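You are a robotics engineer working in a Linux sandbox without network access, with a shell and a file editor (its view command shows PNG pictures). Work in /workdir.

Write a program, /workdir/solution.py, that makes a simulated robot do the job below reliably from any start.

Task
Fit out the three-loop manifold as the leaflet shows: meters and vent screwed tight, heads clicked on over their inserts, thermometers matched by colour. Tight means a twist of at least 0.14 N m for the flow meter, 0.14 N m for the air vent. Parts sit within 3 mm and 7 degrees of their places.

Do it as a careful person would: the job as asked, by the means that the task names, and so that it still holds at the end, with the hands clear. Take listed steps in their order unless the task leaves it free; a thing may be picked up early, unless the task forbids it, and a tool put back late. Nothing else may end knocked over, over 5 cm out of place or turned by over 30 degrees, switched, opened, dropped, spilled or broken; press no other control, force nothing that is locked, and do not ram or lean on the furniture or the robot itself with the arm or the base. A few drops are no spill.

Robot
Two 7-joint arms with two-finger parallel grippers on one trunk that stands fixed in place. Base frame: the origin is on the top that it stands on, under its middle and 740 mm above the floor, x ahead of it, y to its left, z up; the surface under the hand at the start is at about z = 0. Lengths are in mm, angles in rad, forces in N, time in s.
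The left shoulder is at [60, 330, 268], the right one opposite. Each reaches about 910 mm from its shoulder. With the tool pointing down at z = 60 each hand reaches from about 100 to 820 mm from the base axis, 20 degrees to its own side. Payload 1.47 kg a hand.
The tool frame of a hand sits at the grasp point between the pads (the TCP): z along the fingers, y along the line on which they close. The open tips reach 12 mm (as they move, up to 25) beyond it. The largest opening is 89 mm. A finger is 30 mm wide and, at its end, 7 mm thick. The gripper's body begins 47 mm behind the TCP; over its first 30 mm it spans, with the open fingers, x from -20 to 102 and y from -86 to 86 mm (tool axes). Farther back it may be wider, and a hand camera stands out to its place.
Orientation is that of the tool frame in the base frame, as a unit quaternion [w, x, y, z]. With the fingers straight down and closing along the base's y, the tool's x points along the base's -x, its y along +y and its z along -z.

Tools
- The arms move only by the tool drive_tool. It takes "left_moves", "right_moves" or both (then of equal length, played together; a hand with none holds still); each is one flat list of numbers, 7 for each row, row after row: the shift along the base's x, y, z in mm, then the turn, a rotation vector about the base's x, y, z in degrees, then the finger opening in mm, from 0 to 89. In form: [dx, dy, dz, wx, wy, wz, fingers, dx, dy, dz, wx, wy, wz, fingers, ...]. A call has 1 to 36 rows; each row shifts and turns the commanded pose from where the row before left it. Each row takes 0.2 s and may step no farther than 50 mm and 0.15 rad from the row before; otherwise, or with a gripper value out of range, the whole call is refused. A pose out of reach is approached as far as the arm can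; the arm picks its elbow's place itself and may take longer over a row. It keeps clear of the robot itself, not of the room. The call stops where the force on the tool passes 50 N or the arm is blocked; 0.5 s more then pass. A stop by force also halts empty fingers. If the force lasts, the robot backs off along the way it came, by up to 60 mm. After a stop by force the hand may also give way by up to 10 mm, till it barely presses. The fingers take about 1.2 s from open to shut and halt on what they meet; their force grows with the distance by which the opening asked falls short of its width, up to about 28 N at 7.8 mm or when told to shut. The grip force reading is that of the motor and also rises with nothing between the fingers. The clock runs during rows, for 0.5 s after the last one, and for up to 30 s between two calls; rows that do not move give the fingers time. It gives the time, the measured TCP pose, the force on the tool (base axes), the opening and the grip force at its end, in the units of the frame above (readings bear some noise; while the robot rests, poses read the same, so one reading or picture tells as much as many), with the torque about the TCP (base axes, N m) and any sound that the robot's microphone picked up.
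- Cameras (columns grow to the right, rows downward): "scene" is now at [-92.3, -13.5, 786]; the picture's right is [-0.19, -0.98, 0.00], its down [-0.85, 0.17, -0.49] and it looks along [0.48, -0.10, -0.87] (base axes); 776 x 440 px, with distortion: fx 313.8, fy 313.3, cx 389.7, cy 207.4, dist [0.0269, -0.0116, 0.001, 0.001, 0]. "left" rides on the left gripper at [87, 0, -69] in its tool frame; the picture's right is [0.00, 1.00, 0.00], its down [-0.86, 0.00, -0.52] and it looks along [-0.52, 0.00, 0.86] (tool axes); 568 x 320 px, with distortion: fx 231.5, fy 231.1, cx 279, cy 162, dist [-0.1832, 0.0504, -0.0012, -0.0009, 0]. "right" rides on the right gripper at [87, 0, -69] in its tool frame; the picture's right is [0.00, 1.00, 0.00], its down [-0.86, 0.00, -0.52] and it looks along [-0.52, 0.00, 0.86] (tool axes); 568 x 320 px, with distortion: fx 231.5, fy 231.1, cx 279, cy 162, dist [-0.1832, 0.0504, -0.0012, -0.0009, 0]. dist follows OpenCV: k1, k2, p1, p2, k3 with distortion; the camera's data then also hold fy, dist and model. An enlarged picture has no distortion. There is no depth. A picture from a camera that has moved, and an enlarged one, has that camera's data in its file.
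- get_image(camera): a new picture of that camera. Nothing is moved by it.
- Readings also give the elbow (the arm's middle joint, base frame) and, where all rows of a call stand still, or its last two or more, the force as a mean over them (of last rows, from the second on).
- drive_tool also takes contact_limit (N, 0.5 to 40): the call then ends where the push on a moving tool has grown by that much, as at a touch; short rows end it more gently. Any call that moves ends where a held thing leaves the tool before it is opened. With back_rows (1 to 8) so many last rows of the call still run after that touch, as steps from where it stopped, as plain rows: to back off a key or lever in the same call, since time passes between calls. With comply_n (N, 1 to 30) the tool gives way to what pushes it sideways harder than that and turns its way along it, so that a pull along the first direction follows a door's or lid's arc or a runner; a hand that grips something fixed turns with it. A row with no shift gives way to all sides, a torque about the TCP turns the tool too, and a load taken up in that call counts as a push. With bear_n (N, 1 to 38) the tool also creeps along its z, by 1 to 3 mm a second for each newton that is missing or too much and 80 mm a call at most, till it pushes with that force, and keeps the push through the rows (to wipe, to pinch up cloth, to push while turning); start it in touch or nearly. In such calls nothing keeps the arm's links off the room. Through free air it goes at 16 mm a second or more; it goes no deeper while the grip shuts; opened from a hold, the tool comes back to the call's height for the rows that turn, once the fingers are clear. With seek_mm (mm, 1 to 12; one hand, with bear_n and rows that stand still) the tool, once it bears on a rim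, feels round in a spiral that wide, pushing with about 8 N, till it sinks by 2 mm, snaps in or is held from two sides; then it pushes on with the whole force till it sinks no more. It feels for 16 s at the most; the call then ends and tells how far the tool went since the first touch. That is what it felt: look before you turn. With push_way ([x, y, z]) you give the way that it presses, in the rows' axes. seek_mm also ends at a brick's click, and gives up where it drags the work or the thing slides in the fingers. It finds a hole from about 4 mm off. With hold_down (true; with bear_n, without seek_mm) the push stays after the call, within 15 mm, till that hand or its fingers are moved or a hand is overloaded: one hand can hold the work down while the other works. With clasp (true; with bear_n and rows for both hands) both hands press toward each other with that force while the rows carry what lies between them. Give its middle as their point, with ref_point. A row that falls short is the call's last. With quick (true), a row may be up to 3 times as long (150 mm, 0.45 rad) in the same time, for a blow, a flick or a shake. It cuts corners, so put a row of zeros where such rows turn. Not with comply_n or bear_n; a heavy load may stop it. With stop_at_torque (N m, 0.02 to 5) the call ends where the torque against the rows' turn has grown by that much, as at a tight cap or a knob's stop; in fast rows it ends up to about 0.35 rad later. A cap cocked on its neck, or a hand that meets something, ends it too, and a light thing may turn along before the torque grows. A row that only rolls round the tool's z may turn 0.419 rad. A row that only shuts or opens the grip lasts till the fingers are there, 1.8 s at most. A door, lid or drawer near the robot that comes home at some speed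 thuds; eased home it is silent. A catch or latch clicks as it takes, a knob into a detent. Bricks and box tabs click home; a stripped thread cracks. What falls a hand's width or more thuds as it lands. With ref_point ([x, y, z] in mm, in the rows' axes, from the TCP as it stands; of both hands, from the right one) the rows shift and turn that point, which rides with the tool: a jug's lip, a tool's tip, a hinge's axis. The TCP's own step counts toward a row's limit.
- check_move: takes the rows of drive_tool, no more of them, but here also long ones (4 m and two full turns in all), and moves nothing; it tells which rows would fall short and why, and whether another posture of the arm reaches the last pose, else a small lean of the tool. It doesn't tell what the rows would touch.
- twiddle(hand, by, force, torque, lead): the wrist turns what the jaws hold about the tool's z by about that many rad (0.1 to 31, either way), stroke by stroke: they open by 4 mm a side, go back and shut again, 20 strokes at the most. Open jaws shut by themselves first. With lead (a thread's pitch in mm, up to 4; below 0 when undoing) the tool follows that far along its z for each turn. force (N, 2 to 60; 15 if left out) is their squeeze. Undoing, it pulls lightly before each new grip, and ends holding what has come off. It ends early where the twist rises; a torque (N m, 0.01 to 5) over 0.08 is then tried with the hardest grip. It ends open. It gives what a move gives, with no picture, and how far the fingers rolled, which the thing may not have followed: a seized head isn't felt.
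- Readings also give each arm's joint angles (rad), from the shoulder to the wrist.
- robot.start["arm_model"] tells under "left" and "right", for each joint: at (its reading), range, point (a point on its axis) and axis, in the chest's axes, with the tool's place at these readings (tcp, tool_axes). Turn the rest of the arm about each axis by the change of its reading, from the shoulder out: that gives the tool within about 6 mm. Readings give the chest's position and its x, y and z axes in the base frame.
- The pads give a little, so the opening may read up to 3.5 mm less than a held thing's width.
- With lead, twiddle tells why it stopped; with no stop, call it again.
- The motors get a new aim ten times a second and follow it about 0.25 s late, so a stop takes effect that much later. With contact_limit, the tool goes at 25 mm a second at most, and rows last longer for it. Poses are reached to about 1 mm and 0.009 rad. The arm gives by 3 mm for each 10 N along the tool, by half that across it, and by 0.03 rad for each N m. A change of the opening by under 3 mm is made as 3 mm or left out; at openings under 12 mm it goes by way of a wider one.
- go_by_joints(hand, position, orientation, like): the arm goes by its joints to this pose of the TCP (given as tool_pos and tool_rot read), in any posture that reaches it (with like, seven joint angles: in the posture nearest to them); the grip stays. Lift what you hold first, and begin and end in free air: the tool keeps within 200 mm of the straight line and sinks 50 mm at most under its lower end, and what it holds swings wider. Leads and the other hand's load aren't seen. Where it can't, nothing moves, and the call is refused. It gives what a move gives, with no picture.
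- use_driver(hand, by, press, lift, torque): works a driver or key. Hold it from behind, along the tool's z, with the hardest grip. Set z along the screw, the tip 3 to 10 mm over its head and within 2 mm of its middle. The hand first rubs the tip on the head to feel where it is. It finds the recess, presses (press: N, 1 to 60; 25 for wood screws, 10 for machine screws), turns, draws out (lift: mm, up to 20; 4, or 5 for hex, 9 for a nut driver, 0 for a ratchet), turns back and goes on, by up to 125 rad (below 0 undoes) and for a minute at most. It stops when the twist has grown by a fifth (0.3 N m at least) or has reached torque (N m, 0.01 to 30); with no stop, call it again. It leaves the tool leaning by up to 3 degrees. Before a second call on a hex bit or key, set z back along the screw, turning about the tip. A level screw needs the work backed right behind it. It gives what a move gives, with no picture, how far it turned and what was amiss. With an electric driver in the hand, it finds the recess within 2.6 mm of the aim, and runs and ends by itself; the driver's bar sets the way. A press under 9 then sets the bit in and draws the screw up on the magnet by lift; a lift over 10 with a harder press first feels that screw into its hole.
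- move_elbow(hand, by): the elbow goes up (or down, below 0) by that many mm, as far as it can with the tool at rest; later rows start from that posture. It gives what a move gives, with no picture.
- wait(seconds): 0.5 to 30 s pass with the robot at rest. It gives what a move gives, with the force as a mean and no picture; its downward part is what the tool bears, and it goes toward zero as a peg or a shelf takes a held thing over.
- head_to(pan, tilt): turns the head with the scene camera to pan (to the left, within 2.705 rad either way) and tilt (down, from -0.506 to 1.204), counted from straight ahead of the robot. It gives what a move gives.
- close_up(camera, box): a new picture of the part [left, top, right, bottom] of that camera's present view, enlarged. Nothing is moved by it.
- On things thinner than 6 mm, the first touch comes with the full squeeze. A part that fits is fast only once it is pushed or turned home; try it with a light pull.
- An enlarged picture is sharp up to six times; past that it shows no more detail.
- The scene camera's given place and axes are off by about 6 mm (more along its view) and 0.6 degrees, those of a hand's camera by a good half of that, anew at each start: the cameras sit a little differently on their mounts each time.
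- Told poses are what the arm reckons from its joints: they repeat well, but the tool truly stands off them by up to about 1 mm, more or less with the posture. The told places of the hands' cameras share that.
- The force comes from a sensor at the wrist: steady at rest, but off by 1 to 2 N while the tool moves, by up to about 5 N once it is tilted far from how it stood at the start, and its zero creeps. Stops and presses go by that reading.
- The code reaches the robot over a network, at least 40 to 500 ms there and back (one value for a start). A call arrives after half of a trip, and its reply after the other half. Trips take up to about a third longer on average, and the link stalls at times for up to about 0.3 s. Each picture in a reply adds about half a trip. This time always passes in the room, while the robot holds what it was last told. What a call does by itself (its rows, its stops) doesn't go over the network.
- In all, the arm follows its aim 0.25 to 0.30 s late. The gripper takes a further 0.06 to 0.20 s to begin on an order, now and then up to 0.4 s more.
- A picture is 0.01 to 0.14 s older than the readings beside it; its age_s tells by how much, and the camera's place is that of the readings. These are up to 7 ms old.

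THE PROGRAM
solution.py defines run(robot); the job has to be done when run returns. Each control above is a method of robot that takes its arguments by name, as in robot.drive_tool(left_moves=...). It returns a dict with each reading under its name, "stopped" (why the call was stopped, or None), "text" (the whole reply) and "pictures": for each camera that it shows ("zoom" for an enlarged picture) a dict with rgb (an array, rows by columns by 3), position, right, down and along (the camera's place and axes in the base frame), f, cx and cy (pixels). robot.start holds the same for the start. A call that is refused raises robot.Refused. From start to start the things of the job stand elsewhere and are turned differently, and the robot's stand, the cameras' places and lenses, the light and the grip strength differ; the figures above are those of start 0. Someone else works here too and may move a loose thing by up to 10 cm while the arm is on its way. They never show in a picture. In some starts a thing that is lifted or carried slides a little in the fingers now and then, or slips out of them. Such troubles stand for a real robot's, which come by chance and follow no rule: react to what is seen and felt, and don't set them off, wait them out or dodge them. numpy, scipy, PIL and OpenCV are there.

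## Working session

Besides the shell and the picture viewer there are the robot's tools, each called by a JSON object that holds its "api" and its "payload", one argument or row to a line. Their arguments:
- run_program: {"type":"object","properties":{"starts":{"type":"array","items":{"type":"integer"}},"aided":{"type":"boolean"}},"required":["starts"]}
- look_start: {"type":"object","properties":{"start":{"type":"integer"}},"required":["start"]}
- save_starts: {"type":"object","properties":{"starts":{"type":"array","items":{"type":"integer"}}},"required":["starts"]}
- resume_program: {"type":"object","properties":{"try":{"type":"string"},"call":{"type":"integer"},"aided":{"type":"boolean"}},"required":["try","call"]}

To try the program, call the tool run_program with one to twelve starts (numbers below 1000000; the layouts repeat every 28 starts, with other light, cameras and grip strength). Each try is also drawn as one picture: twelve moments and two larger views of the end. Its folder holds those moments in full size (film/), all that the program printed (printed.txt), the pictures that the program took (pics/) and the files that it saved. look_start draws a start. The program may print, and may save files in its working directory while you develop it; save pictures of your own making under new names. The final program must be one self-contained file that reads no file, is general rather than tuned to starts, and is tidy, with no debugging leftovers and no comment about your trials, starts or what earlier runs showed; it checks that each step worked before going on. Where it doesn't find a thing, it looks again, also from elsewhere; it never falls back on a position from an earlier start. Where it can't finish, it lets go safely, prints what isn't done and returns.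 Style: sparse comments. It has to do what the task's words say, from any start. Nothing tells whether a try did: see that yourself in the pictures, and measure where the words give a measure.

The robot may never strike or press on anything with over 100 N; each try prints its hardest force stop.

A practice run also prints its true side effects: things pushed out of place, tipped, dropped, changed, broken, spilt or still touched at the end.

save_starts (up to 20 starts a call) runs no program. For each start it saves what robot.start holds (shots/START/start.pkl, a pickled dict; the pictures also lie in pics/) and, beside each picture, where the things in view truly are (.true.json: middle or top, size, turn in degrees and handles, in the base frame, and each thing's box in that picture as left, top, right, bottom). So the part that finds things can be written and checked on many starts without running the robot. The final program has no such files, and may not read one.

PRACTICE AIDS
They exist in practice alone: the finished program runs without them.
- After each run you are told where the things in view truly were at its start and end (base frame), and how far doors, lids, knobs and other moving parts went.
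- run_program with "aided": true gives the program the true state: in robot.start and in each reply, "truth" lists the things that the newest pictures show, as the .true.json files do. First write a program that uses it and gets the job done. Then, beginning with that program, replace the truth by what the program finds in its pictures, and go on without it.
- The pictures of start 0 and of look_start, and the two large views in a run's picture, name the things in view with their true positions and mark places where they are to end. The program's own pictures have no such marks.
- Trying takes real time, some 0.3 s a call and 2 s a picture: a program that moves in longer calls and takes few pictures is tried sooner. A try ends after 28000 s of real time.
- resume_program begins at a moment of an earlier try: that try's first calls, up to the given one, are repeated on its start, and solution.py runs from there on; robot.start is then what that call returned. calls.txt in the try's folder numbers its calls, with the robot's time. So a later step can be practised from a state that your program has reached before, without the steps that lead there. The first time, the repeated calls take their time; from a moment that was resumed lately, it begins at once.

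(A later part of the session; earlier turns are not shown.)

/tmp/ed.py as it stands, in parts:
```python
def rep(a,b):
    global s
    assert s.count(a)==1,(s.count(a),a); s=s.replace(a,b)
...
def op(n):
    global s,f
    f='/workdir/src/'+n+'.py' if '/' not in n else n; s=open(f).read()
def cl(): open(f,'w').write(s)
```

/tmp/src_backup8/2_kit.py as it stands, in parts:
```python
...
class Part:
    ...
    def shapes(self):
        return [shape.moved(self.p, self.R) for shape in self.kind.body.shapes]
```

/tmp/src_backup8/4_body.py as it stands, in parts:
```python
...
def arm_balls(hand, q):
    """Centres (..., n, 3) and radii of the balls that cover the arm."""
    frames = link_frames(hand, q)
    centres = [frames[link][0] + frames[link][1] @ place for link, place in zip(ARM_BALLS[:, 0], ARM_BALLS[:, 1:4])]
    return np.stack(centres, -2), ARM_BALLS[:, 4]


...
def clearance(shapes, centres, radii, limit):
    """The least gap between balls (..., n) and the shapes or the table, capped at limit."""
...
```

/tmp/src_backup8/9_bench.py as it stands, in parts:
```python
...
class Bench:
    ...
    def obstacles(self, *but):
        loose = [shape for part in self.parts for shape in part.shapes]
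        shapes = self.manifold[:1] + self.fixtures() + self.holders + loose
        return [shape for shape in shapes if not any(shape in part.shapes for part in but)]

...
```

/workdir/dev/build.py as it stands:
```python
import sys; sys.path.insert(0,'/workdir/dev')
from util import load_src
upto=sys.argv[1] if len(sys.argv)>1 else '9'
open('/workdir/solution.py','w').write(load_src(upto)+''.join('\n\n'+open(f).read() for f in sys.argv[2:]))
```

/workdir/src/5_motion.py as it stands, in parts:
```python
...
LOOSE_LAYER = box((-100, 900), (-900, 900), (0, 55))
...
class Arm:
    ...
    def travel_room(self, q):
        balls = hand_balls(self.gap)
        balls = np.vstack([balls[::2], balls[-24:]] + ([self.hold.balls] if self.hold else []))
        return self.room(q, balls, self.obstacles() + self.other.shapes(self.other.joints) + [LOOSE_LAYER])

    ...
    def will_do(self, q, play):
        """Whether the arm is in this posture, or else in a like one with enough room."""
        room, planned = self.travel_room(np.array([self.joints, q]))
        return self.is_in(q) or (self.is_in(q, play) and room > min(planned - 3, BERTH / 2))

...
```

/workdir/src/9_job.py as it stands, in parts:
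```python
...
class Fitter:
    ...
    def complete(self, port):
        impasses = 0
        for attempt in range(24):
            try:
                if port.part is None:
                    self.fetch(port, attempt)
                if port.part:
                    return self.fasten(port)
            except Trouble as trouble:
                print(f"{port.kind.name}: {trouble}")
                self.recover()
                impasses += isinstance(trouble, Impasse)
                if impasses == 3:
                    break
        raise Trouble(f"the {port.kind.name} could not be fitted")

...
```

```bash
cd /workdir && cat > /tmp/e.py <<'EOF'
exec(open('/workdir/dev/ed.py').read())
op('5_motion')
rep('''        room, planned = self.travel_room(np.array([self.joints, q]))
''','''        centres, radii = arm_balls(self.hand, [self.joints, q])
        around = self.obstacles() + self.other.shapes(self.other.joints) + [LOOSE_LAYER]
        room, planned = clearance(around, centres[:, 3:], radii[3:], 30)
''')
cl()
op('9_job')
rep("if impasses == 3:","if impasses == 5:")
cl()
EOF
python3 /tmp/e.py && cat src/1_base.py src/2_kit.py
```

```text
"""Fits out the three-loop manifold: meters, vent, inserts, heads, thermometers.

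Lengths are in mm, angles in rad. Parts are found and measured by fitting their
shapes to camera pictures. Each is gripped at such a slant that the hand can turn
it upright and set it into its port; then it is screwed or pressed home from above,
and the finger tips feel that it is seated.
"""
from contextlib import suppress
from dataclasses import dataclass, replace
from functools import cache, cached_property
from itertools import islice
from typing import Callable

import cv2
import numpy as np
from scipy.optimize import least_squares
from scipy.sparse.csgraph import dijkstra
from scipy.spatial.transform import Rotation

HANDS = ("left", "right")
X, Y, Z = np.eye(3)
DOWN = np.diag([-1.0, 1.0, -1.0])
DICE = np.random.default_rng(0)
rad = np.radians
norm = np.linalg.norm


class Trouble(Exception):
    """A step did not work; the caller looks again and tries anew."""


class Impasse(Trouble):
    """A trouble that trying anew is unlikely to mend."""


# ---------------------------------------------------------------- geometry

def vec(*values):
    return np.array(values, float)


def unit(v):
    return v / np.maximum(norm(v, axis=-1, keepdims=True), 1e-9)


def turn(rotvec):
    return Rotation.from_rotvec(rotvec).as_matrix()


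def rotvec(R):
    return Rotation.from_matrix(R).as_rotvec()


def spin(axis, angle):
    """Rotations about y (axis 1) or z (axis 2) for an array of angles."""
    angle = np.asarray(angle, float)
    c, s = np.cos(angle), np.sin(angle)
    one, nil = np.ones_like(c), np.zeros_like(c)
    if axis == 2:
        cells = [c, -s, nil, s, c, nil, nil, nil, one]
    else:
        cells = [c, nil, s, nil, one, nil, -s, nil, c]
    return np.stack(cells, -1).reshape(angle.shape + (3, 3))


def between(a, b):
    """The least rotation that takes unit vector a to unit vector b."""
    normal = np.cross(a, b)
    if norm(normal) < 1e-9:
        return np.eye(3) if a @ b > 0 else turn(np.pi * unit(np.cross(a, vec(0.6, 0.8, 0.01))))
    return turn(unit(normal) * np.arctan2(norm(normal), a @ b))


def angle_of(a, b):
    return np.arccos(np.clip(a @ b, -1, 1))


def heading(azimuth, tilt):
    return vec(np.sin(tilt) * np.cos(azimuth), np.sin(tilt) * np.sin(azimuth), np.cos(tilt))


def grid(*axes):
    return np.stack(np.meshgrid(*axes, indexing="ij"), -1).reshape(-1, len(axes)).astype(float)


def sigmoid(x):
    return 0.5 + 0.5 * np.tanh(0.5 * x)


class Shape:
    """A box, or a cylinder about its own z, with a signed distance."""

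    def __init__(self, centre, R, half, is_round=False):
        self.centre, self.R = np.asarray(centre, float), R
        self.half, self.is_round = np.asarray(half, float), is_round
        self.extent = np.abs(R) @ self.half

    def moved(self, p, R):
        return Shape(p + R @ self.centre, R @ self.R, self.half, self.is_round)

    def shrunk(self, by):
        return Shape(self.centre, self.R, np.maximum(self.half - by, 0.5), self.is_round)

    def distance(self, points):
        q = np.abs((points - self.centre) @ self.R)
        if self.is_round:
            d = np.stack([np.hypot(q[:, 0], q[:, 1]), q[:, 2]], 1) - self.half[1:]
        else:
            d = q - self.half
        return norm(np.maximum(d, 0), axis=1) + np.minimum(d.max(1), 0)


def box(xs, ys, zs):
    bounds = np.sort(np.array([xs, ys, zs], float))
    return Shape(bounds.mean(1), np.eye(3), np.diff(bounds)[:, 0] / 2)


def rod(a, b, radius):
    a, b = np.asarray(a, float), np.asarray(b, float)
    return Shape((a + b) / 2, between(Z, unit(b - a)), (radius, radius, norm(b - a) / 2), True)


def distance(shapes, points, limit):
    """Signed distance of points (..., 3) to the nearest shape, capped at limit."""
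    flat = points.reshape(-1, 3)
    result = np.full(len(flat), float(limit))
    if len(flat):
        low, high = flat.min(0), flat.max(0)
        x, y, z = np.ascontiguousarray(flat.T)
        for shape in shapes:
            a, b = shape.centre - shape.extent - limit, shape.centre + shape.extent + limit
            if (a > high).any() or (b < low).any():
                continue
            near = np.flatnonzero((z < b[2]) & (y > a[1]) & (y < b[1]) & (x > a[0]) & (x < b[0]))
            if len(near):
                result[near] = np.minimum(result[near], shape.distance(flat[near]))
    return result.reshape(points.shape[:-1])


def hidden(shapes, points, eye, margin=0.0, start=2.0, reach=160.0, count=28):
    """Which points have one of the shapes between them and the eye."""
    steps = np.geomspace(start + 6, reach, count) - 6
    rays = points[:, None] + unit(eye - points)[:, None] * steps[:, None]
    return (distance(shapes, rays, max(margin, 0) + 1) < margin).any(1)


# ---------------------------------------------------------------- the kit

BRASS, RED, BLUE, PALE, GLASS, DARK, WOOD, TABLE, PAPER, LIGHT = range(10)


class Lathe:
    """A turned part: tiers (from, to, radius, lower and upper chamfer, colour) along z."""

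    def __init__(self, tiers, face=None, bore=0, seams=()):
        self.tiers, self.seams = tiers, seams
        self.length = tiers[-1][1]
        self.radius = max(tier[2] for tier in tiers)
        self.shapes = [rod(Z * z0, Z * z1, r) for z0, z1, r, *_ in tiers]
        line, colours = ([(0, 0), (bore, 0)], [DARK]) if bore else ([(0, 0)], [])
        for k, (z0, z1, r, low, high, colour) in enumerate(tiers):
            ledge = tiers[k - 1][5] if k and tiers[k - 1][2] > r else colour
            corners = [(r - low, z0), (r, z0 + low), (r, z1 - high), (r - high, z1)]
            for corner, paint in zip(corners, (ledge, colour, colour, colour)):
                if corner != line[-1]:
                    line.append(corner)
                    colours.append(paint)
        for r, paint in ([(face[0], colour), (0, face[1])] if face else [(0, colour)]):
            line.append((r, self.length))
            colours.append(paint)
        self.line, self.colours = np.array(line, float), colours
        self.slopes = unit(np.diff(self.line, axis=0))
        self.sprites = self.draw_sprites()

    def draw_sprites(self, count=72):
        """For 25 angles off the axis: even samples of what is seen (from the middle), their colours and the area."""
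        patches = []
        for k, (dr, dz) in enumerate(self.slopes):
            length = norm(self.line[k + 1] - self.line[k])
            rings = int(length / 2.5) + 1
            share, angle = grid((np.arange(rings) + 0.5) / rings, np.arange(0, 2 * np.pi, np.pi / 16)).T
            r, z = (self.line[k] + share[:, None] * (self.line[k + 1] - self.line[k])).T
            patches.append((np.stack([r * np.cos(angle), r * np.sin(angle), z], 1), r * np.pi / 16 * length / rings,
                            np.stack([dz * np.cos(angle), dz * np.sin(angle), 0 * z - dr], 1),
                            np.full(len(z), self.colours[k])))
        points, areas, normals, colours = (np.concatenate(column) for column in zip(*patches))
        sprites = []
        for tilt in np.linspace(0, np.pi, 25):
            toward = heading(0, tilt)
            covered = self.contains(points[:, None] + np.geomspace(1, 60, 16)[:, None] * toward, 0.3).any(1)
            total = np.cumsum(areas * np.maximum(normals @ toward, 0) * ~covered)
            chosen = np.searchsorted(total, total[-1] * (np.arange(1, count + 1) * 0.618034 % 1))
            sprites.append((points[chosen] - Z * self.length / 2, colours[chosen], total[-1]))
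        return [np.array(column) for column in zip(*sprites)]

    def rest_height(self, up):
        """The height of the middle over a level top, where up is the axis's upward part."""
        up = np.asarray(up)[..., None]
        r, z = self.line.T
        return (r * np.sqrt(np.maximum(1 - up ** 2, 0)) - (z - self.length / 2) * up).max(-1)

    def contains(self, points, margin):
        radius = np.interp(points[..., 2], self.line[:, 1] + 1e-6 * np.arange(len(self.line)), self.line[:, 0])
        return np.hypot(points[..., 0], points[..., 1]) < radius - margin

    def surface(self, step):
        """Points on the outside of the part."""
        rings = []
        for z0, z1, r, *_ in self.tiers:
            angles = np.linspace(0, 2 * np.pi, max(6, int(2 * np.pi * r / step)), endpoint=False)
            a, z = grid(angles, np.linspace(z0, z1, int((z1 - z0) / step) + 2)).T
            rings.append(np.stack([r * np.cos(a), r * np.sin(a), z], 1))
        return np.vstack(rings)

    def outline(self, eye, step):
        """Edges seen from the eye: points, tangents, ways to their own side, colours."""
        rho, phi = np.hypot(eye[0], eye[1]), np.arctan2(eye[1], eye[0])
        found = []

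        def add(r, z, angle, tangent, inward, colour):
            out = np.stack([np.cos(angle), np.sin(angle), 0 * angle], 1)
            frame = np.stack([out, np.cross(Z, out), 0 * out + Z], 1)
            points = out * np.reshape(r, (-1, 1)) + Z * np.reshape(z, (-1, 1))
            found.append((points, tangent @ frame, inward @ frame, np.full(len(out), colour)))

        for k, (dr, dz) in enumerate(self.slopes):
            (r0, z0), (r1, z1) = self.line[k:k + 2]
            lift = dz * r0 + dr * (eye[2] - z0)
            if z1 - z0 > 2.5 and abs(lift) < dz * rho:
                t = np.linspace(0.1, 0.9, int((z1 - z0) / step) + 1)
                for side in (1, -1):
                    angle = phi + side * np.arccos(lift / (dz * rho)) + 0 * t
                    add(r0 + t * (r1 - r0), z0 + t * (z1 - z0), angle, vec(dr, 0, dz), -X, self.colours[k])
            if k == 0:
                continue
            pr, pz = self.slopes[k - 1]
            angle = np.linspace(0, 2 * np.pi, int(2 * np.pi * r0 / step) + 6, endpoint=False)
            before, after = (b * (rho * np.cos(angle - phi) - r0) > a * (eye[2] - z0)
                             for a, b in ((pr, pz), (dr, dz)))
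            convex = pr * dz - pz * dr > 1e-6
            border = before & after & (self.colours[k - 1] != self.colours[k] or z0 in self.seams)
            add(r0, z0, angle[border | (convex & before & ~after)], Y, -vec(pr, 0, pz), self.colours[k - 1])
            add(r0, z0, angle[convex & after & ~before], Y, vec(dr, 0, dz), self.colours[k])
        edges = [np.concatenate(column) for column in zip(*found)]
        rays = edges[0][:, None] + unit(eye - edges[0])[:, None] * np.geomspace(1, 70, 24)[:, None]
        seen = ~self.contains(rays, 0.3).any(1)
        return [column[seen] for column in edges]


class Rectangle:
    """The level outline round the top of a box of one colour."""

    def __init__(self, half, colour):
        self.corners, self.colour = np.array([(-1, -1, 1), (1, -1, 1), (1, 1, 1), (-1, 1, 1)]) * half, colour

    def outline(self, eye, step):
        found = []
        for a, b in zip(self.corners, np.roll(self.corners, -1, 0)):
            t = np.linspace(0.04, 0.96, int(norm(b - a) / step / 3) + 3)[:, None]
            tangents = unit(b - a) + 0 * t
            found.append((a + t * (b - a), tangents, np.cross(Z, tangents), np.full(len(t), self.colour)))
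        return [np.concatenate(column) for column in zip(*found)]


@dataclass(eq=False)
class Kind:
    name: str
    body: Lathe
    grips: tuple    # stretches (from, to, radius) that may be gripped, the best first
    tilts: tuple    # degrees from upright at which it rests on a level top
    sunk: float     # depth at which it stands in its holder
    caught: float   # depth under the port's mouth from which it may be let go of
    entry: float    # depth at which it rests before it is fastened
    seat: float     # depth at which it is home


def dial(name, colour):
    body = Lathe([(0, 20, 3.7, 1, 0, PALE), (20, 35, 20, 1.5, 1.5, colour)], face=(16.3, PALE))
    return Kind(name, body, ((21.5, 33.5, 20), (2, 18.5, 3.7)), (0, 50, 90, 180), 19.5, 8, 20, 20)


METER = Kind("flow meter", Lathe([(0, 10, 6.7, 1, 0, BRASS), (10, 27, 14, 1.5, 1.5, RED), (27, 62, 7, 0, 1.5, GLASS)]),
             ((11.5, 25.5, 14), (29, 60, 7)), (0, 54, 90, 100, 180), 10, 1.5, 5.5, 10)
VENT = Kind("air vent", Lathe([(0, 10, 5.5, 1, 0, BRASS), (10, 50, 16, 1.5, 1.5, BRASS), (50, 60, 4.5, 0, 1, DARK)]),
            ((11.5, 48.5, 16),), (0, 90), 10, 1.5, 5.5, 10)
INSERT = Kind("valve insert",
              Lathe([(0, 12, 7, 1.2, 0, BRASS), (12, 26, 11.6, 1.5, 1.5, BRASS), (26, 30, 1.6, 0, 0.3, PALE)]),
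              ((13.5, 24.5, 11.6),), (0, 67, 90, 157), 12, 1.5, 2.5, 12)
HEAD = Kind("actuator head", Lathe([(0, 2.4, 20, 1, 0, PALE), (2.4, 9.9, 20, 0, 0, PALE), (9.9, 54, 20, 0, 1.5, PALE)],
                                   face=(8, BLUE), bore=13, seams=(2.4, 9.9)),
            ((2, 52, 20),), (0, 90, 180), 0, -4, 5.5, 13.5)
RED_DIAL, BLUE_DIAL = dial("red thermometer", RED), dial("blue thermometer", BLUE)

# The manifold's frame lies on the table under its middle loop, with x from the return to the flow bar.
LOOPS = (65, 0, -65)
PORTS = ([(METER, vec(46, y, 94.5)) for y in LOOPS] + [(VENT, vec(46, -127.7, 94.5))]
         + [(kind, vec(-46, y, 77.5)) for kind in (INSERT, HEAD) for y in LOOPS]
         + [(RED_DIAL, vec(46, 137, 100.3)), (BLUE_DIAL, vec(-46, 137, 80.3))])
RIMS = {METER: (12.2, 9.0), VENT: (10.6, 7.5), INSERT: (12.5, 8.4), RED_DIAL: (8.8, 5.4), BLUE_DIAL: (8.8, 5.4)}
BOARD = box((-99, 99), (-180.5, 229), (0, 12))
HOLDERS = (vec(60, 85, 12), vec(25, 115, 12))
LEAFLET = vec(96.5, 210, 265)


def manifold_shapes():
    shapes = [BOARD] + [box((-86, 86), (y - 11, y + 11), (10, 15.5)) for y in (-97.5, 101)]
    for x, z, foot in ((46, 65, 6), (-46, 45, 4)):
        shapes += [box((x - 16, x + 16), (-151.5, 163), (z - 16, z + 16)), rod((x, -161, z), (x, 219, z), 14),
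                   rod((x, 163, z), (x, 174, z), 16), box((x - 21, x + 21), (192, 206), (z + 10, z + 33))]
        shapes += [box((x - 16, x + 16), (y - 11, y + 11), (10, z)) for y in (-97.5, 101)]
        shapes += [rod((x, y, z), (x - 37, y, z), 10.5) for y in LOOPS]
        shapes += [rod((x, y, z), (x, y, z + 16 + foot), 16 if x < 0 else 14.5) for y in LOOPS]
    return shapes + [rod(mouth - 25 * Z, mouth, RIMS[kind][0]) for kind, mouth in PORTS if kind in RIMS]


@dataclass(eq=False)
class Part:
    kind: Kind
    p: np.ndarray
    axis: np.ndarray
    score: float = 0.0
    at_rest: bool = False
    sightings: int = 0
    failures: int = 0

    @property
    def R(self):
        """Its axes; if it lies, their x points up."""
        return spin(2, np.arctan2(-self.axis[1], -self.axis[0])) @ spin(1, -angle_of(self.axis, Z))

    @property
    def middle(self):
        return self.p + self.axis * self.kind.body.length / 2

    @cached_property
    def shapes(self):
        return [shape.moved(self.p, self.R) for shape in self.kind.body.shapes]
```

```bash
cd /workdir && cat src/3_view.py src/6_scene.py
```

```text
# ---------------------------------------------------------------- pictures

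class View:
    """An undistorted picture with its camera and a map for each colour of the kit."""

    def __init__(self, picture, camera, gain, mount, blinds=()):
        self.camera, self.blinds = camera, list(blinds)
        axes = np.stack([picture["right"], picture["down"], picture["along"]], 1)
        self.told = np.array(picture["position"], float), turn(rotvec(axes))
        self.f, self.centre = picture["f"], vec(picture["cx"], picture["cy"])
        self.raw = picture["rgb"]
        self.size = vec(self.raw.shape[1], self.raw.shape[0])
        self.remount(mount)
        self.balance(gain)

    def mounted(self, mount):
        p, R = self.told
        return p + R @ mount[:3], R @ turn(mount[3:])

    def remount(self, mount):
        self.eye, self.R = self.mounted(mount)

    def balance(self, gain):
        self.image = (self.raw + np.float32(4)) * np.asarray(gain, np.float32)
        soft = cv2.GaussianBlur(self.image, (0, 0), 0.8)
        r, g, b = np.log(soft).transpose(2, 0, 1)
        u, v = r - g, b - g
        lit = sigmoid((soft[..., 1] - 62) / 6)
        blue = sigmoid((v - u - 0.4) / 0.06)
        red = sigmoid((u - 0.58) / 0.06) * sigmoid((v + 0.52) / 0.06)
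        brass = sigmoid((-v - 0.53) / 0.03) * (1 - red)
        neutral = sigmoid((v - u + 0.22) / 0.03) * (1 - blue)
        pink = sigmoid((v + 0.14) / 0.02) * sigmoid((u - 0.12) / 0.03) * (1 - 0.4 * red)
        warm = (1 - neutral) * (1 - blue) * (1 - red) * (1 - brass) * sigmoid((u - 0.03) / 0.03)
        wood = sigmoid((-v - 0.31) / 0.025 + (g - np.log(98)) / 0.08)
        paper = sigmoid((soft[..., 2] - 108) / 8) * sigmoid((u + 0.05) / 0.02)
        self.maps = np.stack([brass, red, blue, neutral * lit, np.maximum(neutral * lit, pink), neutral * (1 - lit),
                              warm * wood, warm * (1 - wood), paper, g]).astype(np.float32)

    def project(self, points, pose=None):
        eye, R = pose or (self.eye, self.R)
        local = (points - eye) @ R
        return self.centre + self.f * local[..., :2] / np.maximum(local[..., 2:], 1)

    def scale(self, point):
        """Pixels per mm at a point."""
        return self.f / max((point - self.eye) @ self.R[:, 2], 1)

    def shows(self, uv, border=0.0):
        return ((uv >= border) & (uv <= self.size - 1 - border)).all(-1)

    def on_level(self, uv, z):
        """Where the rays through these pixels meet the height z."""
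        slope = (np.asarray(uv, float) - self.centre) / self.f
        rays = slope @ self.R[:, :2].T + self.R[:, 2]
        return self.eye + rays * ((z - self.eye[2]) / np.minimum(rays[..., 2:], -1e-3))

    def share(self, colour, points):
        """How much each point's pixel looks like the colour; 0 outside the picture."""
        uv = self.project(points)
        u, v = np.moveaxis(np.clip(uv.round(), 0, self.size - 1).astype(int), -1, 0)
        return self.maps[colour][v, u] * self.shows(uv)


def sample(image, uv):
    uv = uv.astype(np.float32)
    return cv2.remap(image, uv[..., 0], uv[..., 1], cv2.INTER_LINEAR, borderMode=cv2.BORDER_REPLICATE)


def summit(left, mid, right):
    """Where the parabola through three values peaks, in steps from the middle one."""
    return np.clip((right - left) / (4 * mid - 2 * left - 2 * right + 1e-9), -1, 1)


def correlate(image, kernel):
    return cv2.matchTemplate(image.astype(np.float32), kernel.astype(np.float32), cv2.TM_CCORR)


def table_gain(view, spots):
    """The colour gains that bring the table, the commonest warm colour at these spots, to its usual shade."""
    uv = view.project(spots)
    colours = sample(cv2.blur(view.raw + np.float32(4), (3, 3)), uv[view.shows(uv)][None])[0]
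    hues = np.log(colours[:, [0, 2]] / colours[:, 1:2])
    alike = norm(hues[:, None] - hues, axis=2) < 0.04
    warmth = hues[:, 0] - hues[:, 1]
    typical = np.argmax(alike.sum(1) * (0.01 + (warmth > 0.12) * (warmth < 0.62)))
    return vec(104, 84, 68) / np.median(colours[alike[typical]], 0)


def find_rim(view, centre, radii, span, grain=1 / 3):
    """Looks for a flat, level ring near a place: where it is and how well it matches."""
    count, half = int((radii[0] + span + 2) / grain), int((radii[0] + 1.5) / grain)
    ticks = grain * np.arange(-count, count + 1)
    uv = view.project(centre + grid(ticks, ticks, [0])).reshape(len(ticks), -1, 2)
    patch = cv2.GaussianBlur(sample(view.image, uv), (0, 0), 1.0)
    gx, gy = (np.gradient(patch, grain, axis=k) / (patch.mean(2, keepdims=True) + 30) for k in (0, 1))
    xx, yy, xy = (gx * gx).sum(2), (gy * gy).sum(2), (gx * gy).sum(2)
    size = np.sqrt(xx + yy) + 1e-6
    weight = view.shows(uv, 1) / (size * (size + 0.15))
    x, y = np.meshgrid(*[grain * np.arange(-half, half + 1)] * 2, indexing="ij")
    outer, inner, flat = (np.exp(-0.5 * ((np.hypot(x, y) - r) / 0.3) ** 2) for r in (*radii, np.mean(radii)))
    edges, angle = outer / outer.sum() + inner / inner.sum(), 2 * np.arctan2(y, x)
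    score = (correlate((xx - yy) * weight, edges * np.cos(angle)) + correlate(2 * xy * weight, edges * np.sin(angle))
             - correlate((xx + yy) * weight, flat / flat.sum()))
    i, j = np.add(np.unravel_index(score[1:-1, 1:-1].argmax(), np.subtract(score.shape, 2)), 1)
    offset = vec(i + summit(*score[i - 1:i + 2, j]), j + summit(*score[i, j - 1:j + 2])) + half - count
    return centre + grain * vec(*offset, 0), score[i, j]


def edge_candidates(view, uv, normals, colours, span):
    """Colour steps within span pixels along each normal: their places and strengths."""
    pitch = max(0.6, span / 14)
    offsets = pitch * np.arange(-int(span / pitch) - 2, int(span / pitch) + 3)
    line = uv[:, None] + normals[:, None] * offsets[:, None]
    across = normals[:, None, ::-1] * vec(1, -1) * max(1.0, pitch)
    soft = cv2.GaussianBlur(view.image, (0, 0), max(0.7, 0.6 * pitch))
    profile = sum(sample(soft, line + k * across) for k in (-1, 0, 1)) / 3
    step = norm(profile[:, 2:] - profile[:, :-2], axis=2)
    left, mid, right = step[:, :-2], step[:, 1:-1], step[:, 2:]
    peak = (mid >= left) & (mid > right)
    places = offsets[2:-2] + pitch * np.where(peak, summit(left, mid, right), 0)
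    mid = mid / (profile[:, 2:-2].mean(2) + 25)
    match = np.zeros(mid.shape)
    reach = normals[:, None] * max(2.0, 1.3 * pitch)
    for colour in np.unique(colours):
        own = colours == colour
        inner = sample(view.maps[colour], line[own, 2:-2] - reach[own])
        outer = sample(view.maps[colour], line[own, 2:-2] + reach[own])
        match[own] = inner * (1 - 0.55 * outer)
    strength = peak * mid ** 2 / (mid ** 2 + 0.09 ** 2) * (0.2 + 0.8 * match)
    return places, strength * view.shows(line[:, 2:-2], 1)


@dataclass
class Fit:
    x: np.ndarray
    support: float


def fit_edges(body, views, pose_of, x, sigma, spans, blinds=(), step=1.5, slack=0.4):
    """Moves the parameters x until the body's edges lie on colour steps in all views.

    pose_of(x) places the body. The start of x is also its prior, with deviations sigma. Each view
    may be off sideways by about slack, and blur may make the body look a little larger or smaller.
    """
    size = len(x)
    prior = np.concatenate([x, np.zeros(2 * len(views) + 1)])
    sigma = np.concatenate([sigma, np.full(2 * len(views), slack), [0.3]])
    state = prior.copy()
    result = Fit(x, 0.0)
    for span in spans:
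        p, R = pose_of(state[:size])
        poses = [pose_of(state[:size] + 1e-3 * sigma[k] * np.eye(size)[k]) for k in range(size)]
        tracks = []
        for k, view in enumerate(views):
            local, tangents, inward, colours = body.outline((view.eye - p) @ R, step)
            points = p + local @ R.T
            uv = view.project(points)
            keep = view.shows(uv, 3)
            keep[keep] = ~hidden(view.blinds, points[keep], view.eye, 1.0, 0.5, norm(view.eye - p), 60)
            keep[keep] = ~hidden(blinds, points[keep], view.eye, -0.5)
            if keep.sum() < 6:
                continue
            local, points, uv = local[keep], points[keep], uv[keep]
            normals = unit(view.project(points + 0.1 * tangents[keep] @ R.T) - uv)[:, ::-1] * vec(1, -1)
            own_side = view.project(points + 0.1 * inward[keep] @ R.T) - uv
            normals *= np.where((normals * own_side).sum(1) > 0, -1, 1)[:, None]
            scale = view.scale(points.mean(0))
            J = np.zeros((len(uv), len(state)))
            for j, (pj, Rj) in enumerate(poses):
                moved = view.project(pj + local @ Rj.T) - uv
                J[:, j] = (moved * normals).sum(1) / (scale * 1e-3 * sigma[j])
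            J[:, size + 2 * k:size + 2 * k + 2] = normals
            J[:, -1] = 1 / scale
            uv = uv + scale * state[size + 2 * k:size + 2 * k + 2] + state[-1] * normals
            places, strength = edge_candidates(view, uv, normals, colours[keep], max(span * scale, 2.5))
            tracks.append((J, places / scale, strength, max(0.25, 0.7 / scale)))
        if not tracks:
            break
        delta = np.zeros(len(state))
        for width in np.geomspace(span / 2, span / 6, 6):
            H = np.diag(sigma ** -2.0)
            g = (prior - state) / sigma ** 2
            support = []
            for J, places, strength, grain in tracks:
                miss = places - (J @ delta)[:, None]
                weight = strength * np.exp(-0.5 * (miss / max(width, grain)) ** 2)
                share = weight / (weight.sum(1, keepdims=True) + 0.15)
                trust = 0.25 / (grain ** 2 + 0.1 * width ** 2)
                H += trust * (J.T * share.sum(1)) @ J
                g += trust * J.T @ (share * places).sum(1)
                support.append((strength * np.exp(-0.5 * (miss / (1.6 * grain)) ** 2)).max(1))
            delta = np.linalg.solve(H, g)
        state += delta
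        result = Fit(state[:size].copy(), np.concatenate(support).mean())
    return result


# ---------------------------------------------------------------- finding the manifold and what stands round it

def best_place(view, marks, places):
    """Of places (x, y, yaw), the one at which marks (colour, weight, points) fit the picture best."""
    R, p = spin(2, places[:, 2]), places * (1, 1, 0)
    score = sum(weight * view.share(colour, carried(points, p, R)).mean(1) for colour, weight, points in marks)
    return places[score.argmax()], score.max()


def search_place(view, marks, xs, ys, yaws):
    place, _ = best_place(view, marks, grid(np.arange(*xs, 8), np.arange(*ys, 8), rad(np.arange(*yaws, 3))))
    fine = np.linspace(-1, 1, 9)
    place, score = best_place(view, marks, place + grid(8 * fine, 8 * fine, 0.06 * fine))
    return place * (1, 1, 0), spin(2, place[2]), score


def spot_manifold(view):
    mouths = np.array([mouth for kind, mouth in PORTS if kind in RIMS])
    marks = [(RED, 1, grid((31, 46, 61), [199], [95])), (BLUE, 1, grid((-61, -46, -31), [199], [75])),
             (BRASS, 1, np.vstack([mouths - 3 * Z, [(46, 175, 78), (-46, 175, 58)]])),
             (PALE, 0.5, grid([46], (-100, -32, 32, 100, 112), [80])),
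             (PALE, 0.5, grid([-46], (-130, -100, -32, 32, 100), [60])),
             (WOOD, 0.5, grid([-92], np.arange(-170, 225, 30), [12])),
             (TABLE, 0.5, np.vstack([grid([-110], np.arange(-170, 225, 30), [0]), grid((-90, -60), (-194, 243), [0])]))]
    return search_place(view, marks, (150, 480), (-420, 380), (-21, 22))


def spot_leaflet(view):
    """The leaflet stands like a tent; gives its shapes, thickened by what the place may be off."""
    depth, width, height = LEAFLET

    def face(ys, shares):
        y, share = grid(ys, shares).T
        return np.stack([depth * (share - 1), y, height * share], 1)

    across, sides, up = np.linspace(-0.9, 0.9, 12) * width, vec(-1, 1), (0.05, 0.15, 0.25, 0.35, 0.45)
    inside = [face(across, (0.02, 0.05)), face(sides * (width - 7), up), face(across, np.linspace(0.1, 0.9, 6))]
    outside = [grid((-depth - 7, -depth - 14), across, [0]), face(sides * (width + 9), up)]
    marks = [(PAPER, 1, points) for points in inside] + [(PAPER, -1, points) for points in outside]
    marks.append((TABLE, 0.5, outside[0]))
    p, R, _ = search_place(view, marks, (420, 760), (-450, 450), (-30, 31))
    lean = np.arctan2(depth, height)
    half = (5, width + 8, np.hypot(depth, height) / 2 + 3)
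    shapes = [Shape((side * depth / 2, 0, height / 2), spin(1, -side * lean), half) for side in (-1, 1)]
    shapes += [box((-share * depth, share * depth), (-width - 8, width + 8), (0, (1 - share) * height + 5))
               for share in (1, 0.7, 0.4)]
    return [shape.moved(p, R) for shape in shapes]


def spot_clutter(view):
    """The staple carton and the coil of pipe, where they are in sight."""
    shapes = []
    across, along = np.linspace(-48, 48, 5), np.linspace(-73, 73, 7)
    top, rim = grid(across, along, [70]), np.vstack([grid((-48, 48), along, [70]), grid(across, (-73, 73), [70])])
    beside = np.vstack([grid([64], along, [70]), grid([-66], along, [0])])
    ends = grid(across, (-90, 90), [70])
    marks = [(WOOD, 1, top), (WOOD, -0.3, beside), (TABLE, 0.2, beside),
             (LIGHT, 2, rim), (LIGHT, -1.3, beside), (LIGHT, -0.7, ends)]
    p, R, score = search_place(view, marks, (450, 760), (-750, 750), (-24, 25))
    if score > 1.0:
        shapes.append(box((-67, 67), (-92, 92), (0, 74)).moved(p, R))
    ring = heading(np.linspace(0, 2 * np.pi, 24, endpoint=False), np.full(24, np.pi / 2)).T
    marks = [(RED, 0.5, ring * 110 + 22 * Z), (RED, 0.5, ring * 124 + 22 * Z), (RED, -0.5, ring * 75 + 22 * Z)]
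    p, _, score = search_place(view, marks, (400, 800), (-800, 800), (0, 1))
    if score > 0.25:
        pipe = p + 120 * ring + 25 * Z
        shapes += [rod(a, b, 27) for a, b in zip(pipe[::2], np.roll(pipe, -3, 0)[::2])]
    return shapes


def fit_manifold(views, p, R):
    """Fits the manifold's place and the mounts of the hand cameras to the ports' rims in the views."""
    rims = [(mouth, RIMS[kind]) for kind, mouth in PORTS if kind in RIMS]
    start = np.concatenate([p[:2], [rotvec(R)[2]], np.zeros(12 + 2 * len(views))])
    sigma = np.concatenate([(15, 15, 0.05), (3, 3, 5, 0.006, 0.006, 0.006) * 2, np.full(2 * len(views), 0.5)])

    def place(x):
        return vec(*x[:2], 0), spin(2, x[2])

    def mount(x, hand):
        return x[3:9] if hand == HANDS[0] else x[9:15]

    def misses(x):
        p, R = place(x)
        return np.array([(views[k].project(p + R @ mouth, views[k].mounted(mount(x, views[k].camera))) - uv)
                         / views[k].scale(p + mouth) + x[15 + 2 * k:17 + 2 * k] for k, mouth, uv in sightings])

    x = start
    for span in (20, 4):
        sightings = []
        for k, view in enumerate(views):
            view.remount(mount(x, view.camera))
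            for mouth, radii in rims:
                expected = p + R @ mouth
                if view.shows(view.project(expected), 20):
                    centre, score = find_rim(view, expected, radii, span)
                    if score > 0.3:
                        sightings.append((k, mouth, view.project(centre)))
        if len(sightings) < 3 * len(views):
            raise Trouble("the manifold's ports are not to be seen")
        for loss in ("soft_l1", "cauchy"):
            x = least_squares(lambda y: np.concatenate([misses(y).ravel() / 0.6, (y - start) / sigma / 2]), x,
                              loss=loss, x_scale=sigma).x
        p, R = place(x)
    if np.median(norm(misses(x), axis=1)) > 0.6:
        raise Trouble("the manifold's ports do not fit its shape")
    return p, R, {hand: mount(x, hand) for hand in HANDS}
```

```bash
cd /workdir && cat src/7_find.py
```

```text
# ---------------------------------------------------------------- finding loose things

LOOKALIKES = {RED: (METER, RED_DIAL), BLUE: (BLUE_DIAL, HEAD), PALE: (HEAD, METER), BRASS: (VENT, INSERT)}


def silhouette(view, shapes, margin=0.0):
    """The pixels that these shapes cover."""
    mask = np.zeros(view.raw.shape[:2], np.uint8)
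    angles = np.linspace(0, 2 * np.pi, 20, endpoint=False)
    rings = np.vstack([np.stack([np.cos(angles), np.sin(angles), 0 * angles + z], 1) for z in (-1, 1)])
    for shape in shapes:
        corners = rings if shape.is_round else grid((-1, 1), (-1, 1), (-1, 1))
        points = shape.centre + (corners * (shape.half + margin)) @ shape.R.T
        points = np.linspace(points, points[::-1], 5).reshape(-1, 3)
        points = points[(points - view.eye) @ view.R[:, 2] > 15]
        if len(points) > 2:
            cv2.fillConvexPoly(mask, cv2.convexHull(view.project(points).round().astype(np.int32)), 1)
    return mask.astype(bool)


class Evidence:
    """For each pixel of a view and each colour: how much it speaks for a new part of that colour there."""

    def __init__(self, view, known):
        self.view = view
        self.grain = view.f / max(view.eye[2] - 15, 60)
        self.votes = 2 * view.maps[:DARK + 1] - 1
        self.votes[DARK] *= 0.3
        side = int(70 * self.grain)
        wide = cv2.morphologyEx(np.uint8(view.maps[PALE] > 0.4), cv2.MORPH_OPEN, np.ones((side, side), np.uint8))
        self.votes[PALE][cv2.dilate(wide, np.ones((5, 5), np.uint8)) > 0] = -0.1
        _, patches, boxes, _ = cv2.connectedComponentsWithStats(np.uint8(view.maps[RED] > 0.4))
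        self.votes[RED][(patches > 0) & (boxes[:, 2:4].max(1) > 100 * self.grain)[patches]] = -0.1
        mask = silhouette(view, known, 1.5)
        self.votes[:, mask] = 0.25 * self.votes[:, mask] - 0.15
        self.blind = silhouette(view, view.blinds, 1.5)
        self.votes[:, self.blind] = 0

    def explain(self, part):
        self.votes[:, silhouette(self.view, part.shapes, 1.0)] = -0.1

    def blobs(self, colour):
        """Patches of a colour that nothing explains: area, middle and spread, in mm on the table."""
        _, _, boxes, middles = cv2.connectedComponentsWithStats(np.uint8(self.votes[colour] > 0.3))
        least = 350 if colour == PALE else 60
        return [(box[4] / self.grain ** 2, middle, max(box[2:4]) / self.grain)
                for box, middle in zip(boxes[1:], middles[1:]) if box[4] > least * self.grain ** 2]

    def weigh(self, body, middles, axes):
        """For each pose of the body: the area that speaks for it less that against it, and the area in sight."""
        view, (points, colours, areas) = self.view, body.sprites
        toward = unit(view.eye - middles)
        along = np.clip((toward * axes).sum(1), -1, 1)
        k = np.round(np.arccos(along) / np.pi * 24).astype(int)
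        side = unit(toward - along[:, None] * axes + 1e-6)
        frames = np.stack([side, np.cross(axes, side), axes], 1) @ view.R
        centres = (middles - view.eye) @ view.R
        seen = centres[:, None] + points[k] @ frames
        uv = view.centre + view.f * seen[..., :2] / np.maximum(seen[..., 2:], 20)
        u, v = np.moveaxis(np.clip(uv.round(), 0, view.size - 1).astype(int), -1, 0)
        shown = view.shows(uv) & ~self.blind[v, u]
        area = areas[k] * ((view.eye[2] - 15) / np.maximum(view.eye[2] - middles[:, 2], 60)) ** 2
        return area * (self.votes[colours[k], v, u] * shown).mean(1), area * shown.mean(1)


def guess_poses(kind, colour, witnesses, view, uv, size, supports):
    """Ways in which a part may lie round a pixel of a view: the best of each way to rest, and one free of rest."""
    body = kind.body
    gaps = [shape.distance(view.on_level(uv, 20)[None] * (1, 1, 0) + shape.centre * Z)[0] for shape in supports]
    tops = [2 * shape.half[2] for shape, gap in zip(supports, gaps) if gap < 8]
    rests = [(tilt, level) for tilt in kind.tilts for level in [0] + tops]
    rests += [(0, top - kind.sunk) for top in tops if top > 20 and kind.sunk]
    count = len(rests) + 1
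    key = body.sprites[0][np.isin(body.sprites[1], (colour, GLASS if colour == PALE else colour)), 2].mean()
    scale = view.scale(view.on_level(uv, 20))

    # A guess is the pixel of the colour's middle, the azimuth, the tilt and the level underneath.
    guesses = np.zeros((count, 260, 5))
    guesses[..., :2] = uv + scale * DICE.normal(0, 1, (count, 260, 2)) * DICE.uniform(1, 0.22 * size, (count, 260, 1))
    guesses[..., 2] = DICE.uniform(0, 2 * np.pi, (count, 260))
    guesses[:-1, :, 3:] = (np.array(rests) * (np.pi / 180, 1))[:, None]
    guesses[-1, :, 3:] = np.stack([DICE.normal(np.pi / 2, 0.25, 260), DICE.uniform(0, 25, 260)], 1)
    freedom = np.tile(vec(0.7 * scale, 0.7 * scale, 0.07, 0, 0), (count, 1, 1))
    freedom[-1, :, 3:] = 0.06, 1.5
    for scatter in (3.0, 1.8, 1.0, 0.5, 0):
        flat = guesses.reshape(-1, 5)
        axes = heading(flat[:, 2], flat[:, 3]).T
        heights = np.abs(flat[:, 4]) + body.rest_height(axes[:, 2])
        middles = view.on_level(flat[:, :2], (heights + key * axes[:, 2])[:, None]) - key * axes
        score = sum(witness.weigh(body, middles, axes)[0] for witness in witnesses).reshape(count, -1)
        order = np.argsort(-score, axis=1)[:, :int(2 + 3 * scatter)]
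        guesses = np.take_along_axis(guesses, np.tile(order, 60)[:, :100, None], 1)
        guesses[:, 2:] += scatter * freedom * DICE.normal(0, 1, guesses[:, 2:].shape)
    best = order[:, 0] + np.arange(count) * score.shape[1]
    return [Part(kind, middles[k] - axes[k] * body.length / 2, axes[k], score.flat[k], at_rest=k != best[-1])
            for k in best]


def refine(part, views, blinds):
    """Fits the part's edges to the views; a part at rest keeps its height and tilt."""
    middle, half = part.middle, Z * part.kind.body.length / 2
    R = spin(2, np.arctan2(part.axis[1], part.axis[0])) @ spin(1, angle_of(part.axis, Z))

    def pose_of(x):
        turned = R @ turn(vec(*x[3:], 0))
        return middle + x[:3] - turned @ half, turned

    sigma = vec(3, 3, 0.2, 0.01 + 0.15 * norm(part.axis[:2]), 0.01) if part.at_rest else vec(3, 3, 4, 0.15, 0.15)
    fit = fit_edges(part.kind.body, views, pose_of, np.zeros(5), sigma, (3.0, 1.5), blinds=blinds)
    p, R = pose_of(fit.x)
    return Part(part.kind, p, R[:, 2], fit.support, at_rest=part.at_rest)


def band_contrast(head, views):
    """How much darker the place of a head's grey band is than the same place at its other end."""
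    total = 0.0
    for view in views:
        toward = unit(view.eye - head.middle)
        side = toward - head.axis * (toward @ head.axis)
        around = [turn(head.axis * angle) @ unit(side) * 20 for angle in np.linspace(-0.7, 0.7, 7)]
        points = head.middle + np.array(around) + vec(-23, -21.5, -20, 20, 21.5, 23)[:, None, None] * head.axis
        uv = view.project(points)
        if view.shows(uv).all() and not hidden(view.blinds, points.reshape(-1, 3), view.eye, 0, 1, 400, 80).any():
            light = np.log(sample(view.image[..., 1], uv))
            total += (light[3:].mean() - light[:3].mean()) * norm(side)
    return total


def identify(colour, witnesses, view, uv, size, blinds, supports):
    """The part that best explains a patch of colour, if any does."""
    views = [witness.view for witness in witnesses]
    guesses = [guess for kind in LOOKALIKES[colour]
               for guess in guess_poses(kind, colour, witnesses, view, uv, size, supports)]
    guesses.sort(key=lambda guess: -guess.score)
    best, most = None, 0
    for guess in guesses[:5]:
        if guess.score < max(0.6 * guesses[0].score, 60):
            break
        if guess.kind is HEAD and abs(guess.axis[2]) < 0.5 and band_contrast(guess, views) < 0:
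            guess.p, guess.axis = guess.p + guess.axis * HEAD.body.length, -guess.axis
        part = refine(guess, views, blinds)
        body = part.kind.body
        votes, area = np.array([witness.weigh(body, part.middle[None], part.axis[None])
                                for witness in witnesses])[:, :, 0].T
        whole = body.sprites[2].min()
        part.sightings = int((area > 0.6 * whole).sum())
        merit = votes.sum() * part.score * (1.0 if part.at_rest else 0.88)
        if votes.sum() > 0.25 * max(area.sum(), whole) and part.score > 0.32 and merit > most:
            best, most = part, merit
    return best


def find_parts(views, known, supports, near=None):
    """The loose parts in the views. near is a point and how far from it to search."""
    witnesses = [Evidence(view, known) for view in views]
    found = []
    for colour in LOOKALIKES:
        tried = []
        for _ in range(24):
            blobs = [(area, witness.view.on_level(uv, 20), witness.view, uv, size)
                     for witness in witnesses for area, uv, size in witness.blobs(colour) if size < 170]
            blobs = [blob for blob in blobs if all(norm(blob[1] - spot) > 10 for spot in tried)
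                     and (near is None or norm((blob[1] - near[0])[:2]) < near[1])]
            if not blobs:
                break
            _, spot, view, uv, size = max(blobs, key=lambda blob: blob[0])
            tried.append(spot)
            present = [witness for witness in witnesses if witness.view.shows(witness.view.project(spot), -15)]
            blinds = known + supports + [shape for other in found for shape in other.shapes]
            part = identify(colour, present, view, uv, size, blinds, supports)
            if part:
                found.append(part)
                for witness in witnesses:
                    witness.explain(part)
    return found


def find_holder(half, views, known, before=None):
    """The best match for a wooden holder of this half size, and its shape. It leans to the place it had before."""
    cell = 3.0
    centre = np.mean([view.on_level(view.centre, 0) for view in views], 0) if before is None else before.centre
    spans = (140, 160) if before is None else (85, 85)
    xs, ys = (centre[k] + cell * np.arange(-span, span + 1) for k, span in enumerate(spans))
    points = grid(xs, ys, [2 * half[2]])
    votes, count = np.zeros(len(points)), np.full(len(points), 0.3)
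    for view in views:
        uv = view.project(points)
        u, v = np.clip(uv.round(), 0, view.size - 1).astype(int).T
        shown = view.shows(uv) & ~silhouette(view, view.blinds + known, 1.5)[v, u]
        votes += shown * (view.maps[WOOD][v, u] - view.maps[TABLE][v, u])
        count += shown
    votes = (votes / count).reshape(len(xs), len(ys))
    reach = int((norm(half[:2]) + 16) / cell)
    ticks = cell * np.arange(-reach, reach + 1)
    offsets = grid(xs[reach:-reach], ys[reach:-reach]) - centre[:2]
    start = 0.0 if before is None else rotvec(before.R)[2]
    best = (-np.inf,)
    for angle in rad(np.arange(-90, 90, 3)):
        R = spin(2, start + angle)
        edge = (np.abs(grid(ticks, ticks, [0]) @ R) - half)[:, :2].max(1).reshape(len(ticks), -1)
        kernel = np.clip(-edge / cell, -1, 1) * (0.4 + 0.6 * (edge > -15)) * (edge < 15)
        score = correlate(votes, kernel / np.abs(kernel).sum()).ravel()
        if before is not None:
            score = score - 0.0002 * norm(offsets, axis=1) - 0.02 * abs(angle)
        if score.max() > best[0]:
            best = score.max(), vec(*centre[:2] + offsets[score.argmax()], half[2]), R
    score, p, R = best
    fit = fit_edges(Rectangle(half, WOOD), views, lambda x: (p + vec(*x[:2], 0), R @ spin(2, x[2])), np.zeros(3),
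                    vec(3, 3, 0.03), (4.0, 2.0), blinds=known)
    return score, Shape(p + vec(*fit.x[:2], 0), R @ spin(2, fit.x[2]), half)
```

```bash
cd /workdir && python3 dev/build.py 9 && python3 -c "
import ast,sys
s=open('solution.py').read(); ast.parse(s)
print(len(s.splitlines()),'lines; longest',max(map(len,s.splitlines())))
import solution
" && grep -n -E "open\(|pickle|truth|imwrite|start [0-9]|trial|debug" solution.py; grep -n "print(" solution.py; (python3 -m pyflakes solution.py 2>/dev/null || true); cp -r src /tmp/src_backup9; cp solution.py /tmp/final_v1.py; md5sum solution.py
```

```text
2285 lines; longest 120
813:            blocked = [leg for leg in legs if not is_open(*leg)]
1975:                print(f"{port.kind.name}: {trouble}")
2278:        print(f"Stopped: {trouble}")
2285:    print("Not done: " + ", ".join(missing) if missing else "The manifold is fitted out.")
5fc7adc2830a94260d166a7b67eea930  solution.py
```

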